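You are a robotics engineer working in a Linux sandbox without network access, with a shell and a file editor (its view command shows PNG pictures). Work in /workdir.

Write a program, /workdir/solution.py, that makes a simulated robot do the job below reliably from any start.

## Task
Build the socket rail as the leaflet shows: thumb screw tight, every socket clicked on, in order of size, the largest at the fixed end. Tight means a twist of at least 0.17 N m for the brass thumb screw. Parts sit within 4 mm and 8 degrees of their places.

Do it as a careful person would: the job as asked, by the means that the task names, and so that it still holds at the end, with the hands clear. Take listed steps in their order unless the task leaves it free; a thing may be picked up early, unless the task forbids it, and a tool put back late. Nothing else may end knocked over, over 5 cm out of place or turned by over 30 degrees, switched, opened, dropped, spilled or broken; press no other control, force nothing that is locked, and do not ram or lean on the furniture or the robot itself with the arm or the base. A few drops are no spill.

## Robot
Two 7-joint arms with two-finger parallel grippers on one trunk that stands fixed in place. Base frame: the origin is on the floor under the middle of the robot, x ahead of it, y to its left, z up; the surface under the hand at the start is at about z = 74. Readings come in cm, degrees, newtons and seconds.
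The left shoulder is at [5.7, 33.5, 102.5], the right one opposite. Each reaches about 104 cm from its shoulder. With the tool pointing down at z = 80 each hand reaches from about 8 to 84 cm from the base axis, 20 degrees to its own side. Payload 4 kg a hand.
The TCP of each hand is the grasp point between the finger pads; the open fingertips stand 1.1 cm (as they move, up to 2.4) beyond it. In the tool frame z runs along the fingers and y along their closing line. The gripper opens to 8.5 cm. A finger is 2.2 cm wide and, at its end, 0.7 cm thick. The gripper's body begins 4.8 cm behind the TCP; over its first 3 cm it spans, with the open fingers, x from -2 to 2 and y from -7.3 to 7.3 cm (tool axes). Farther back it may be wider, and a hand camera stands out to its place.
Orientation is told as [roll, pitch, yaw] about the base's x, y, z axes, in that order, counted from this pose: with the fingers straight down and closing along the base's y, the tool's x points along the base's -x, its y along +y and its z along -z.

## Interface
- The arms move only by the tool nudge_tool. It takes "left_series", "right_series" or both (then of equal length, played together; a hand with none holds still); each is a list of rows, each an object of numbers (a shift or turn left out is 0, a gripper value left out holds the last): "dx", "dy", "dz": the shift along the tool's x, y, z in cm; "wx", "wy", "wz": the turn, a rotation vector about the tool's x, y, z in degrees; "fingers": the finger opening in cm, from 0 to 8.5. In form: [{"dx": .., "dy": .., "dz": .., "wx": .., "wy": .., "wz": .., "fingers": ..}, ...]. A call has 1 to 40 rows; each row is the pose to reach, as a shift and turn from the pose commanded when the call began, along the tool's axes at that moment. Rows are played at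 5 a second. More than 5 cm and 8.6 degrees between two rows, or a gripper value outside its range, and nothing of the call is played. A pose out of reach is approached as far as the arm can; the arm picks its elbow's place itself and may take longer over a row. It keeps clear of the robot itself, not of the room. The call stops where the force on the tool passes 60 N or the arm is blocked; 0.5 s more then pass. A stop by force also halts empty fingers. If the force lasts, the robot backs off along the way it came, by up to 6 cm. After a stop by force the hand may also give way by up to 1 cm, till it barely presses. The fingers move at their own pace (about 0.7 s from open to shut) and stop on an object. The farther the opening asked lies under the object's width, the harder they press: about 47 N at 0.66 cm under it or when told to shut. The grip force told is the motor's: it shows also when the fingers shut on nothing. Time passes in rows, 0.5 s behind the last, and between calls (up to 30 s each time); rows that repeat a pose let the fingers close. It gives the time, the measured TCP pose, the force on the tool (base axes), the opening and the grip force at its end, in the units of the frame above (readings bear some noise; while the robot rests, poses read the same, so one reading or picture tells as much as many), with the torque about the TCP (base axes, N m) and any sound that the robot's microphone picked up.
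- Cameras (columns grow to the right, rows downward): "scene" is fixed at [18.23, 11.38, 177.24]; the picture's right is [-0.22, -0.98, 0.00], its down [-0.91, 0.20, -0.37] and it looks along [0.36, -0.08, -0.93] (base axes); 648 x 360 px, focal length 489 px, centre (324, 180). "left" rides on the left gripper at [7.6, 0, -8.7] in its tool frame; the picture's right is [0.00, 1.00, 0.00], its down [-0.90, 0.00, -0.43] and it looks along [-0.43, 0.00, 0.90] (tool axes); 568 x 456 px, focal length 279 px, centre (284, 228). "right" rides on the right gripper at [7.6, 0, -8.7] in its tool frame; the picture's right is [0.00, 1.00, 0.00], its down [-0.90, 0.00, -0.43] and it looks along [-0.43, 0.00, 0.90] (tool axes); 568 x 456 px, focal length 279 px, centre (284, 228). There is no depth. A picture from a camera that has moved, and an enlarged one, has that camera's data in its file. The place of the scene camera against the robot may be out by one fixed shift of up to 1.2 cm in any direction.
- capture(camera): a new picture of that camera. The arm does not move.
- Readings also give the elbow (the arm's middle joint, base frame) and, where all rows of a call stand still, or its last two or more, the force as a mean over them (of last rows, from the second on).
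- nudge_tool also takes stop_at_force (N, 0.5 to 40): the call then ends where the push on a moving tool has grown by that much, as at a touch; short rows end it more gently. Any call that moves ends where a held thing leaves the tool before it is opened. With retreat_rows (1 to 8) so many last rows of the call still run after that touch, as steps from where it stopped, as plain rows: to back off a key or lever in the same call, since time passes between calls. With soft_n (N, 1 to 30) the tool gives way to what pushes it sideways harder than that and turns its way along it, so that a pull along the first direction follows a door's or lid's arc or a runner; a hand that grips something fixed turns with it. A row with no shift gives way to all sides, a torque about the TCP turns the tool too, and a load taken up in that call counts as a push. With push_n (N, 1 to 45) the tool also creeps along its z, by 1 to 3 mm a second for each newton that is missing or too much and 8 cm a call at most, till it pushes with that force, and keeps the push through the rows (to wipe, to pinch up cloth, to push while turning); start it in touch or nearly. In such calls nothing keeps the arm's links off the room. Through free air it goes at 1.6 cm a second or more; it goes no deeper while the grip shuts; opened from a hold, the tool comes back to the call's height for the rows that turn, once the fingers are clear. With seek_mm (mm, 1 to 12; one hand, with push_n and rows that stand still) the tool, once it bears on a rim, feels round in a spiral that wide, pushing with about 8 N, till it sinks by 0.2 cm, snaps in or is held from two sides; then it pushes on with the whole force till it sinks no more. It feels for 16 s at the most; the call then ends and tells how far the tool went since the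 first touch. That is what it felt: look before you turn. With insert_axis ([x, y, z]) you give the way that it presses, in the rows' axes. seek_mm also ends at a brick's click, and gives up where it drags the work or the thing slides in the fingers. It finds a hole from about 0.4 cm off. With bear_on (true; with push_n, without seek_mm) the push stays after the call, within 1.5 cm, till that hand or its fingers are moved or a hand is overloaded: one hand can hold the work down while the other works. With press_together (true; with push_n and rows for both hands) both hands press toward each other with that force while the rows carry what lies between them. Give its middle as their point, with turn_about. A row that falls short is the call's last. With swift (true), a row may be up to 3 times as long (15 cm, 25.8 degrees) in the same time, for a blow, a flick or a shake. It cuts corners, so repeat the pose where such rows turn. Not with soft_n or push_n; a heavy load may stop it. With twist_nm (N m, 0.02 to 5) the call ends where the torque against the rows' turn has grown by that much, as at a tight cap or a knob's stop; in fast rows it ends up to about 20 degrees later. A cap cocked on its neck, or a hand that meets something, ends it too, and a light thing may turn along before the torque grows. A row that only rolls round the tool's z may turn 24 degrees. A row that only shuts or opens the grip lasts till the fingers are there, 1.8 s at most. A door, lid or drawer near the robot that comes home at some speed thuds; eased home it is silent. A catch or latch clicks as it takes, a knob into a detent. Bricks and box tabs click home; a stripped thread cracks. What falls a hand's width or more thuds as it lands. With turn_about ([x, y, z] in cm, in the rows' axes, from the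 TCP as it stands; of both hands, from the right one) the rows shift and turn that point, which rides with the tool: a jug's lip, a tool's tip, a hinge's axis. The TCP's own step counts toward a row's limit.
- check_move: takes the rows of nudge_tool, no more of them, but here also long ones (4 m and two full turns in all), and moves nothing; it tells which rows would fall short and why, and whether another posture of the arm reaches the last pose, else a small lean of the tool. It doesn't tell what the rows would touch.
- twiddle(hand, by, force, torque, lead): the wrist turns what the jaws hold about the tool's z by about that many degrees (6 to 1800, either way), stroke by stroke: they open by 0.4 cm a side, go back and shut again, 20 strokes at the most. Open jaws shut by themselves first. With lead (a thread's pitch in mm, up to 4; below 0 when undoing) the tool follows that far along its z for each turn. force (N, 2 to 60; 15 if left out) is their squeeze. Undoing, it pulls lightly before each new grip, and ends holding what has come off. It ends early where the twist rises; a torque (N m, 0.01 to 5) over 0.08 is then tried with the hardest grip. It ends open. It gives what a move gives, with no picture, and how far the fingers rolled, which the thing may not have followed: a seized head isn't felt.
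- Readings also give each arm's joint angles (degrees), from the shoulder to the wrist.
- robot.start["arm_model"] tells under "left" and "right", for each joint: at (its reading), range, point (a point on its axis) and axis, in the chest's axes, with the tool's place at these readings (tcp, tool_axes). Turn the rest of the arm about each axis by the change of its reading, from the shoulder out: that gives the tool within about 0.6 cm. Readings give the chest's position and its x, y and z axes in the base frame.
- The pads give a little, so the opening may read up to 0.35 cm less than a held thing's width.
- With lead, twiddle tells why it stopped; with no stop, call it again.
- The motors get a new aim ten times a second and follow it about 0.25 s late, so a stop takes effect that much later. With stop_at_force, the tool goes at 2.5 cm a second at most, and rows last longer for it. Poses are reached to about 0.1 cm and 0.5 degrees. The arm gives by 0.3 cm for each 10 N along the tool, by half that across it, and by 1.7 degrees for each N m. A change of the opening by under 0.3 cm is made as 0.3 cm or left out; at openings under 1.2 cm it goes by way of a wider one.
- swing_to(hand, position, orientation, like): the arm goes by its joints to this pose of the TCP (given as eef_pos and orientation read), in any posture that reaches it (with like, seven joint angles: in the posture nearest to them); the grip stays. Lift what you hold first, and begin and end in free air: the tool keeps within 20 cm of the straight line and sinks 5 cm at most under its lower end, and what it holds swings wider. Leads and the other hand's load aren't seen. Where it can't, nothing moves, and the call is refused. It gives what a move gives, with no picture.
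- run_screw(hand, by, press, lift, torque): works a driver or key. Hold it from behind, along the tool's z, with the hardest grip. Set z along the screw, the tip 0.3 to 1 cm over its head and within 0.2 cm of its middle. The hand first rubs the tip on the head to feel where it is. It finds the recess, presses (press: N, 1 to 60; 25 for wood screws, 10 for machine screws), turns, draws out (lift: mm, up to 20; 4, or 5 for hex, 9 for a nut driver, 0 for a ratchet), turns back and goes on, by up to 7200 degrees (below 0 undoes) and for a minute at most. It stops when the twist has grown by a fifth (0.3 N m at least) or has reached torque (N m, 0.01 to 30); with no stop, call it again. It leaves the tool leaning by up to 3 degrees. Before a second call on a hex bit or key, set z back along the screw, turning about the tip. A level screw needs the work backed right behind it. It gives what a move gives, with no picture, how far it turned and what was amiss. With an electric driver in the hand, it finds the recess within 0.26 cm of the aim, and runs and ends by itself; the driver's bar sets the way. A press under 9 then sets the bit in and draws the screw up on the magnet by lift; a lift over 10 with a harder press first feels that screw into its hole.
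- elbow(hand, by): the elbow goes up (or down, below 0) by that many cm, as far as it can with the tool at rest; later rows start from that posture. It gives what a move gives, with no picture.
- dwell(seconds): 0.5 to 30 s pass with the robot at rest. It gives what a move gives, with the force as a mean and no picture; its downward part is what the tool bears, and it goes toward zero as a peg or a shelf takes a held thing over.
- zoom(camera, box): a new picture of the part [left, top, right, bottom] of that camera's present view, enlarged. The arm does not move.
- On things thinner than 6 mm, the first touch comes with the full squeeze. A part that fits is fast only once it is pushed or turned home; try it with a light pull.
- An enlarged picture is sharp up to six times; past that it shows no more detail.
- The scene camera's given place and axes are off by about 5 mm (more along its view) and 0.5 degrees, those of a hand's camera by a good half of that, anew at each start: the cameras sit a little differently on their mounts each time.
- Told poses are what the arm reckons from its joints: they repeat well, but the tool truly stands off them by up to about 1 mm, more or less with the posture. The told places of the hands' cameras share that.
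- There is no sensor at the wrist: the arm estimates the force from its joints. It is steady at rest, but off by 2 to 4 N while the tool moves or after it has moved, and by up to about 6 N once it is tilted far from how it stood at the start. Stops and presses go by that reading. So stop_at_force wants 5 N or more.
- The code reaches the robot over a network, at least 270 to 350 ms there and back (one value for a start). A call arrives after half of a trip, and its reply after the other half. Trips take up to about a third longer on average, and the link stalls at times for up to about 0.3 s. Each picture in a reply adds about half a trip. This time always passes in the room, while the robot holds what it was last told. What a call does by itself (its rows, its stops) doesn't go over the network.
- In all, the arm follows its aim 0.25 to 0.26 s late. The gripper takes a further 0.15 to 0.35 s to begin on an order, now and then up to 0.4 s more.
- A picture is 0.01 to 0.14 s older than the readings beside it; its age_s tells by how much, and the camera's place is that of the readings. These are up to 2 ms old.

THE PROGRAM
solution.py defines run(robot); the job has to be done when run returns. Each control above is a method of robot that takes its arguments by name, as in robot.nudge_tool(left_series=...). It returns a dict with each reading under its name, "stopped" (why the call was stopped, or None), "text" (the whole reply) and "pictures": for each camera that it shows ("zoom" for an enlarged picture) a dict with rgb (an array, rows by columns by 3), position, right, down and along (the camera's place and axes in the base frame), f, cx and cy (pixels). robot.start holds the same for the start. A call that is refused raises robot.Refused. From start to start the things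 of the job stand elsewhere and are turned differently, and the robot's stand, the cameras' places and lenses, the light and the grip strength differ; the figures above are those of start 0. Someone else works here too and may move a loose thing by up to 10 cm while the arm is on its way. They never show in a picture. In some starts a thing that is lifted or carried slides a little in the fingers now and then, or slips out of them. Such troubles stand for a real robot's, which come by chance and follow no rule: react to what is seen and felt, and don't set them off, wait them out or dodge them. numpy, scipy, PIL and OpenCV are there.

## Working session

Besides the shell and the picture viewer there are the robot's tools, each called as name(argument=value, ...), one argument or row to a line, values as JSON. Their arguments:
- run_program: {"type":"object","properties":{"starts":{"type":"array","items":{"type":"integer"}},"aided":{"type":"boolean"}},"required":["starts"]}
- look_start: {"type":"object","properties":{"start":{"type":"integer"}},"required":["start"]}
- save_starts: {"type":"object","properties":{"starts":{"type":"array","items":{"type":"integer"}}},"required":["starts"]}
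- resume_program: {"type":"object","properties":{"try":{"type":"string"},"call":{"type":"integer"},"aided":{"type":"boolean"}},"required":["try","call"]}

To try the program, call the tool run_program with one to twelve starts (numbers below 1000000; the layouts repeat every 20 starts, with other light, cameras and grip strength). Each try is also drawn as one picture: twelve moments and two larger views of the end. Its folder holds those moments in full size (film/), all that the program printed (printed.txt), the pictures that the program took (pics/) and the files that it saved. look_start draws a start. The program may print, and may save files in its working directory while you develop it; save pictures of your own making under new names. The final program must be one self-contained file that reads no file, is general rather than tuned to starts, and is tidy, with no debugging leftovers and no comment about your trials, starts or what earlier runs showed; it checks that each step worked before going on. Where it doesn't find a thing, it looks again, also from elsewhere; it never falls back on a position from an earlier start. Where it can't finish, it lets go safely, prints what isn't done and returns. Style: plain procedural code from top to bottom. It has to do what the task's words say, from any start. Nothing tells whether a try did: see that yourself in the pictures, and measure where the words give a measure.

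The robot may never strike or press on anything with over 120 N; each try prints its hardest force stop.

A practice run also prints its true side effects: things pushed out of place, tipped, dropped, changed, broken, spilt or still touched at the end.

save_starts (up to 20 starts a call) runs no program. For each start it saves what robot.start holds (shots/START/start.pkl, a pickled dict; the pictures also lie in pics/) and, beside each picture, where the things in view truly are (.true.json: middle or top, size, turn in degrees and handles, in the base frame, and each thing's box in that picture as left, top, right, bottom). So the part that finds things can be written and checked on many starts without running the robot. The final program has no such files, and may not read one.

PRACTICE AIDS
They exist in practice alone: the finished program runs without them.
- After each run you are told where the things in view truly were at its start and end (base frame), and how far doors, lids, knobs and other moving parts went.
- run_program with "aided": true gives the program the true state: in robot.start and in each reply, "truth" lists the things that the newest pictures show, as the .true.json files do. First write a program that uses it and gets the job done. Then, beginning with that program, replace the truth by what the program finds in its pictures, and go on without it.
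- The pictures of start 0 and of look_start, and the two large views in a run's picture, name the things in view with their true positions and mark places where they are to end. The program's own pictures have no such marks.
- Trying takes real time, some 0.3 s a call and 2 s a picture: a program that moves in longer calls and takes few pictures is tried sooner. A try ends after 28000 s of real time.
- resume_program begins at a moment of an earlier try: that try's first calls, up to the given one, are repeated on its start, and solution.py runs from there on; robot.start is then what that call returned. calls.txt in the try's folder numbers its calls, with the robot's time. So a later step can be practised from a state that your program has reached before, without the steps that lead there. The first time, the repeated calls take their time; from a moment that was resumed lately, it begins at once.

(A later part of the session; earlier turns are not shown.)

```bash
cd /workdir && python - <<'E'
from PIL import Image, ImageDraw
import glob,os,re
S=[1043,1087,1108,1152,1230,1000]
W=Image.new('RGB',(1500,1000))
for i,s in enumerate(S):
    f=sorted(glob.glob(f'runs/023_start{s}/film/*.png'))[-1]
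    im=Image.open(f).convert('RGB').crop((230,130,430,330)).resize((500,500),Image.LANCZOS)
    ImageDraw.Draw(im).text((5,5),str(s),fill='yellow')
    W.paste(im,(500*(i%3),500*(i//3)))
W.save('/tmp/ends.png')
W=Image.new('RGB',(1704,912))
for i,s in enumerate(S):
    p=sorted(glob.glob(f'runs/023_start{s}/pics/*.png'),key=lambda f:int(os.path.basename(f).split('_')[0]))
    print(s,p[-1])
    im=Image.open(p[-1]).convert('RGB'); im.thumbnail((568,456))
    ImageDraw.Draw(im).text((5,5),str(s),fill='yellow')
    W.paste(im,(568*(i%3),456*(i//3)))
W.save('/tmp/lasts.png')
E
grep -n "twiddle" -B12 -A16 solution.py | sed -n 1,90p; grep -n "clicked" solution.py
```

```text
1043 runs/023_start1043/pics/1079_zoom.png
1087 runs/023_start1087/pics/1242_zoom.png
1108 runs/023_start1108/pics/1024_zoom.png
1152 runs/023_start1152/pics/1070_zoom.png
1230 runs/023_start1230/pics/1017_zoom.png
1000 runs/023_start1000/pics/995_zoom.png
1573-            raise Setback('the screw did not go into the stop')
1574-        world['parts'].insert(0, dict(screw, p=floor, Q=np.eye(3)))
1575-        let_go(hand, 4.0)
1576-    screw = next(filter(in_stop, loose(name)))
1577-    Q = pointing_down(heading(world['rail']['Q'][:, 0]) + 180)
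1578-    p = screw['p'] + (3.25 + fingertip(2.44)) * Z
1579-    q, good = hover_postures(hand, p[None], Q[None], height_map(0.9))
1580-    if not good[0]:
1581-        raise Setback('the hand does not reach the screw')
1582-    grasp(screw, dict(relative(screw, p, Q), hand=hand, width=2.44, opening=3.8, posture=q[0]))
1583-    tight = 0
1584-    for _ in range(6):
1585:        reply = command('twiddle', hand=hand, by=900, force=20, torque=0.3, lead=1)
1586-        tight = tight + 1 if 'torque asked for' in reply['text'] else 0
1587-        if tight == 2:
1588-            break
1589-    let_go(hand, 4.0)
1590-    if tight < 2:
1591-        raise Setback('the screw does not come tight')
1592-    screw.update(p=floor - THREAD_DEPTH * Z, Q=np.eye(3))
1593-    confirm(hand, screw)
1594-
1595-
1596-def set_on_stud(hand, index, yaw):
1597-    """Lowers the held socket on its stud, turns it until the square drops in, and lets it go."""
1598-    for force, sense in ((8, 1), (12, -1), (16, 1)):
1599-        clip = world['mounted'][index]
1600-        Q = pointing_down(yaw)
1601-        over = placed(clip, (PLATE_TOP + 5) * Z) - Q @ world['held']['p']
325:    world['clicked'] |= 'snap' in reply['text']
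1616:        world['clicked'] = False
1642:        if world['clicked'] or tool(hand)[0][2] < top[2] - 0.6:
1660:    if world['clicked'] and on_stud(socket):
1669:    if not world['clicked']:
1696:    world.update(refused=[], misgrips=[], clicked=False)
1716:                 misgrips=[], clicked=False, arms={hand: make_arm(robot.start, hand) for hand in HANDS},
```

View /tmp/ends.png

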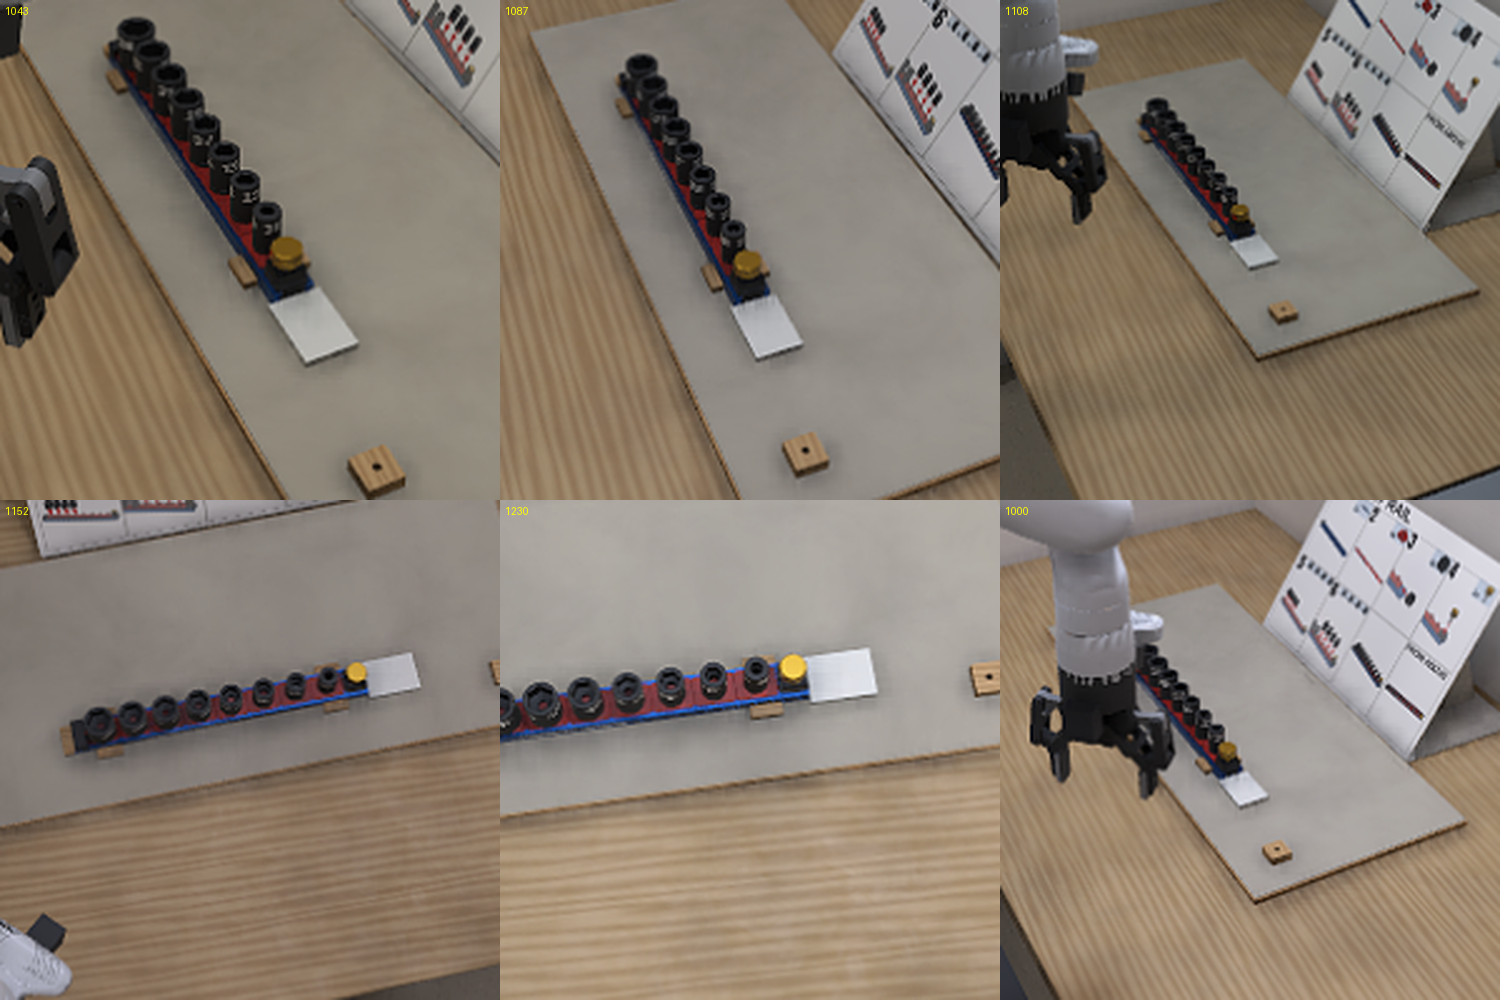

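View /tmp/lasts.png

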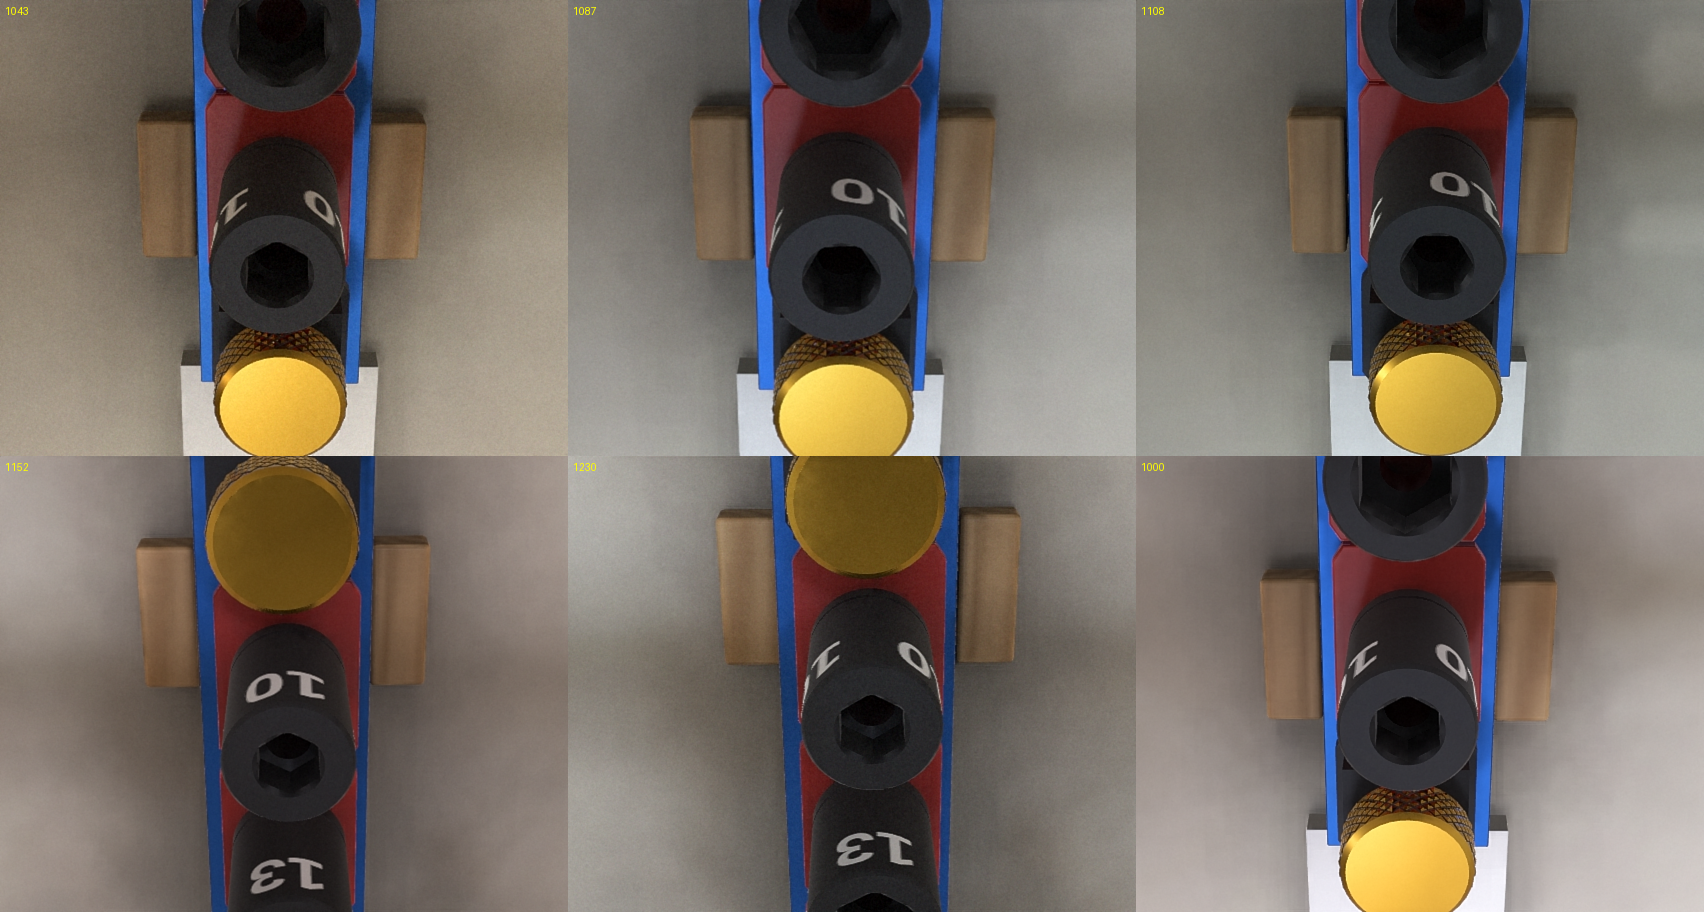

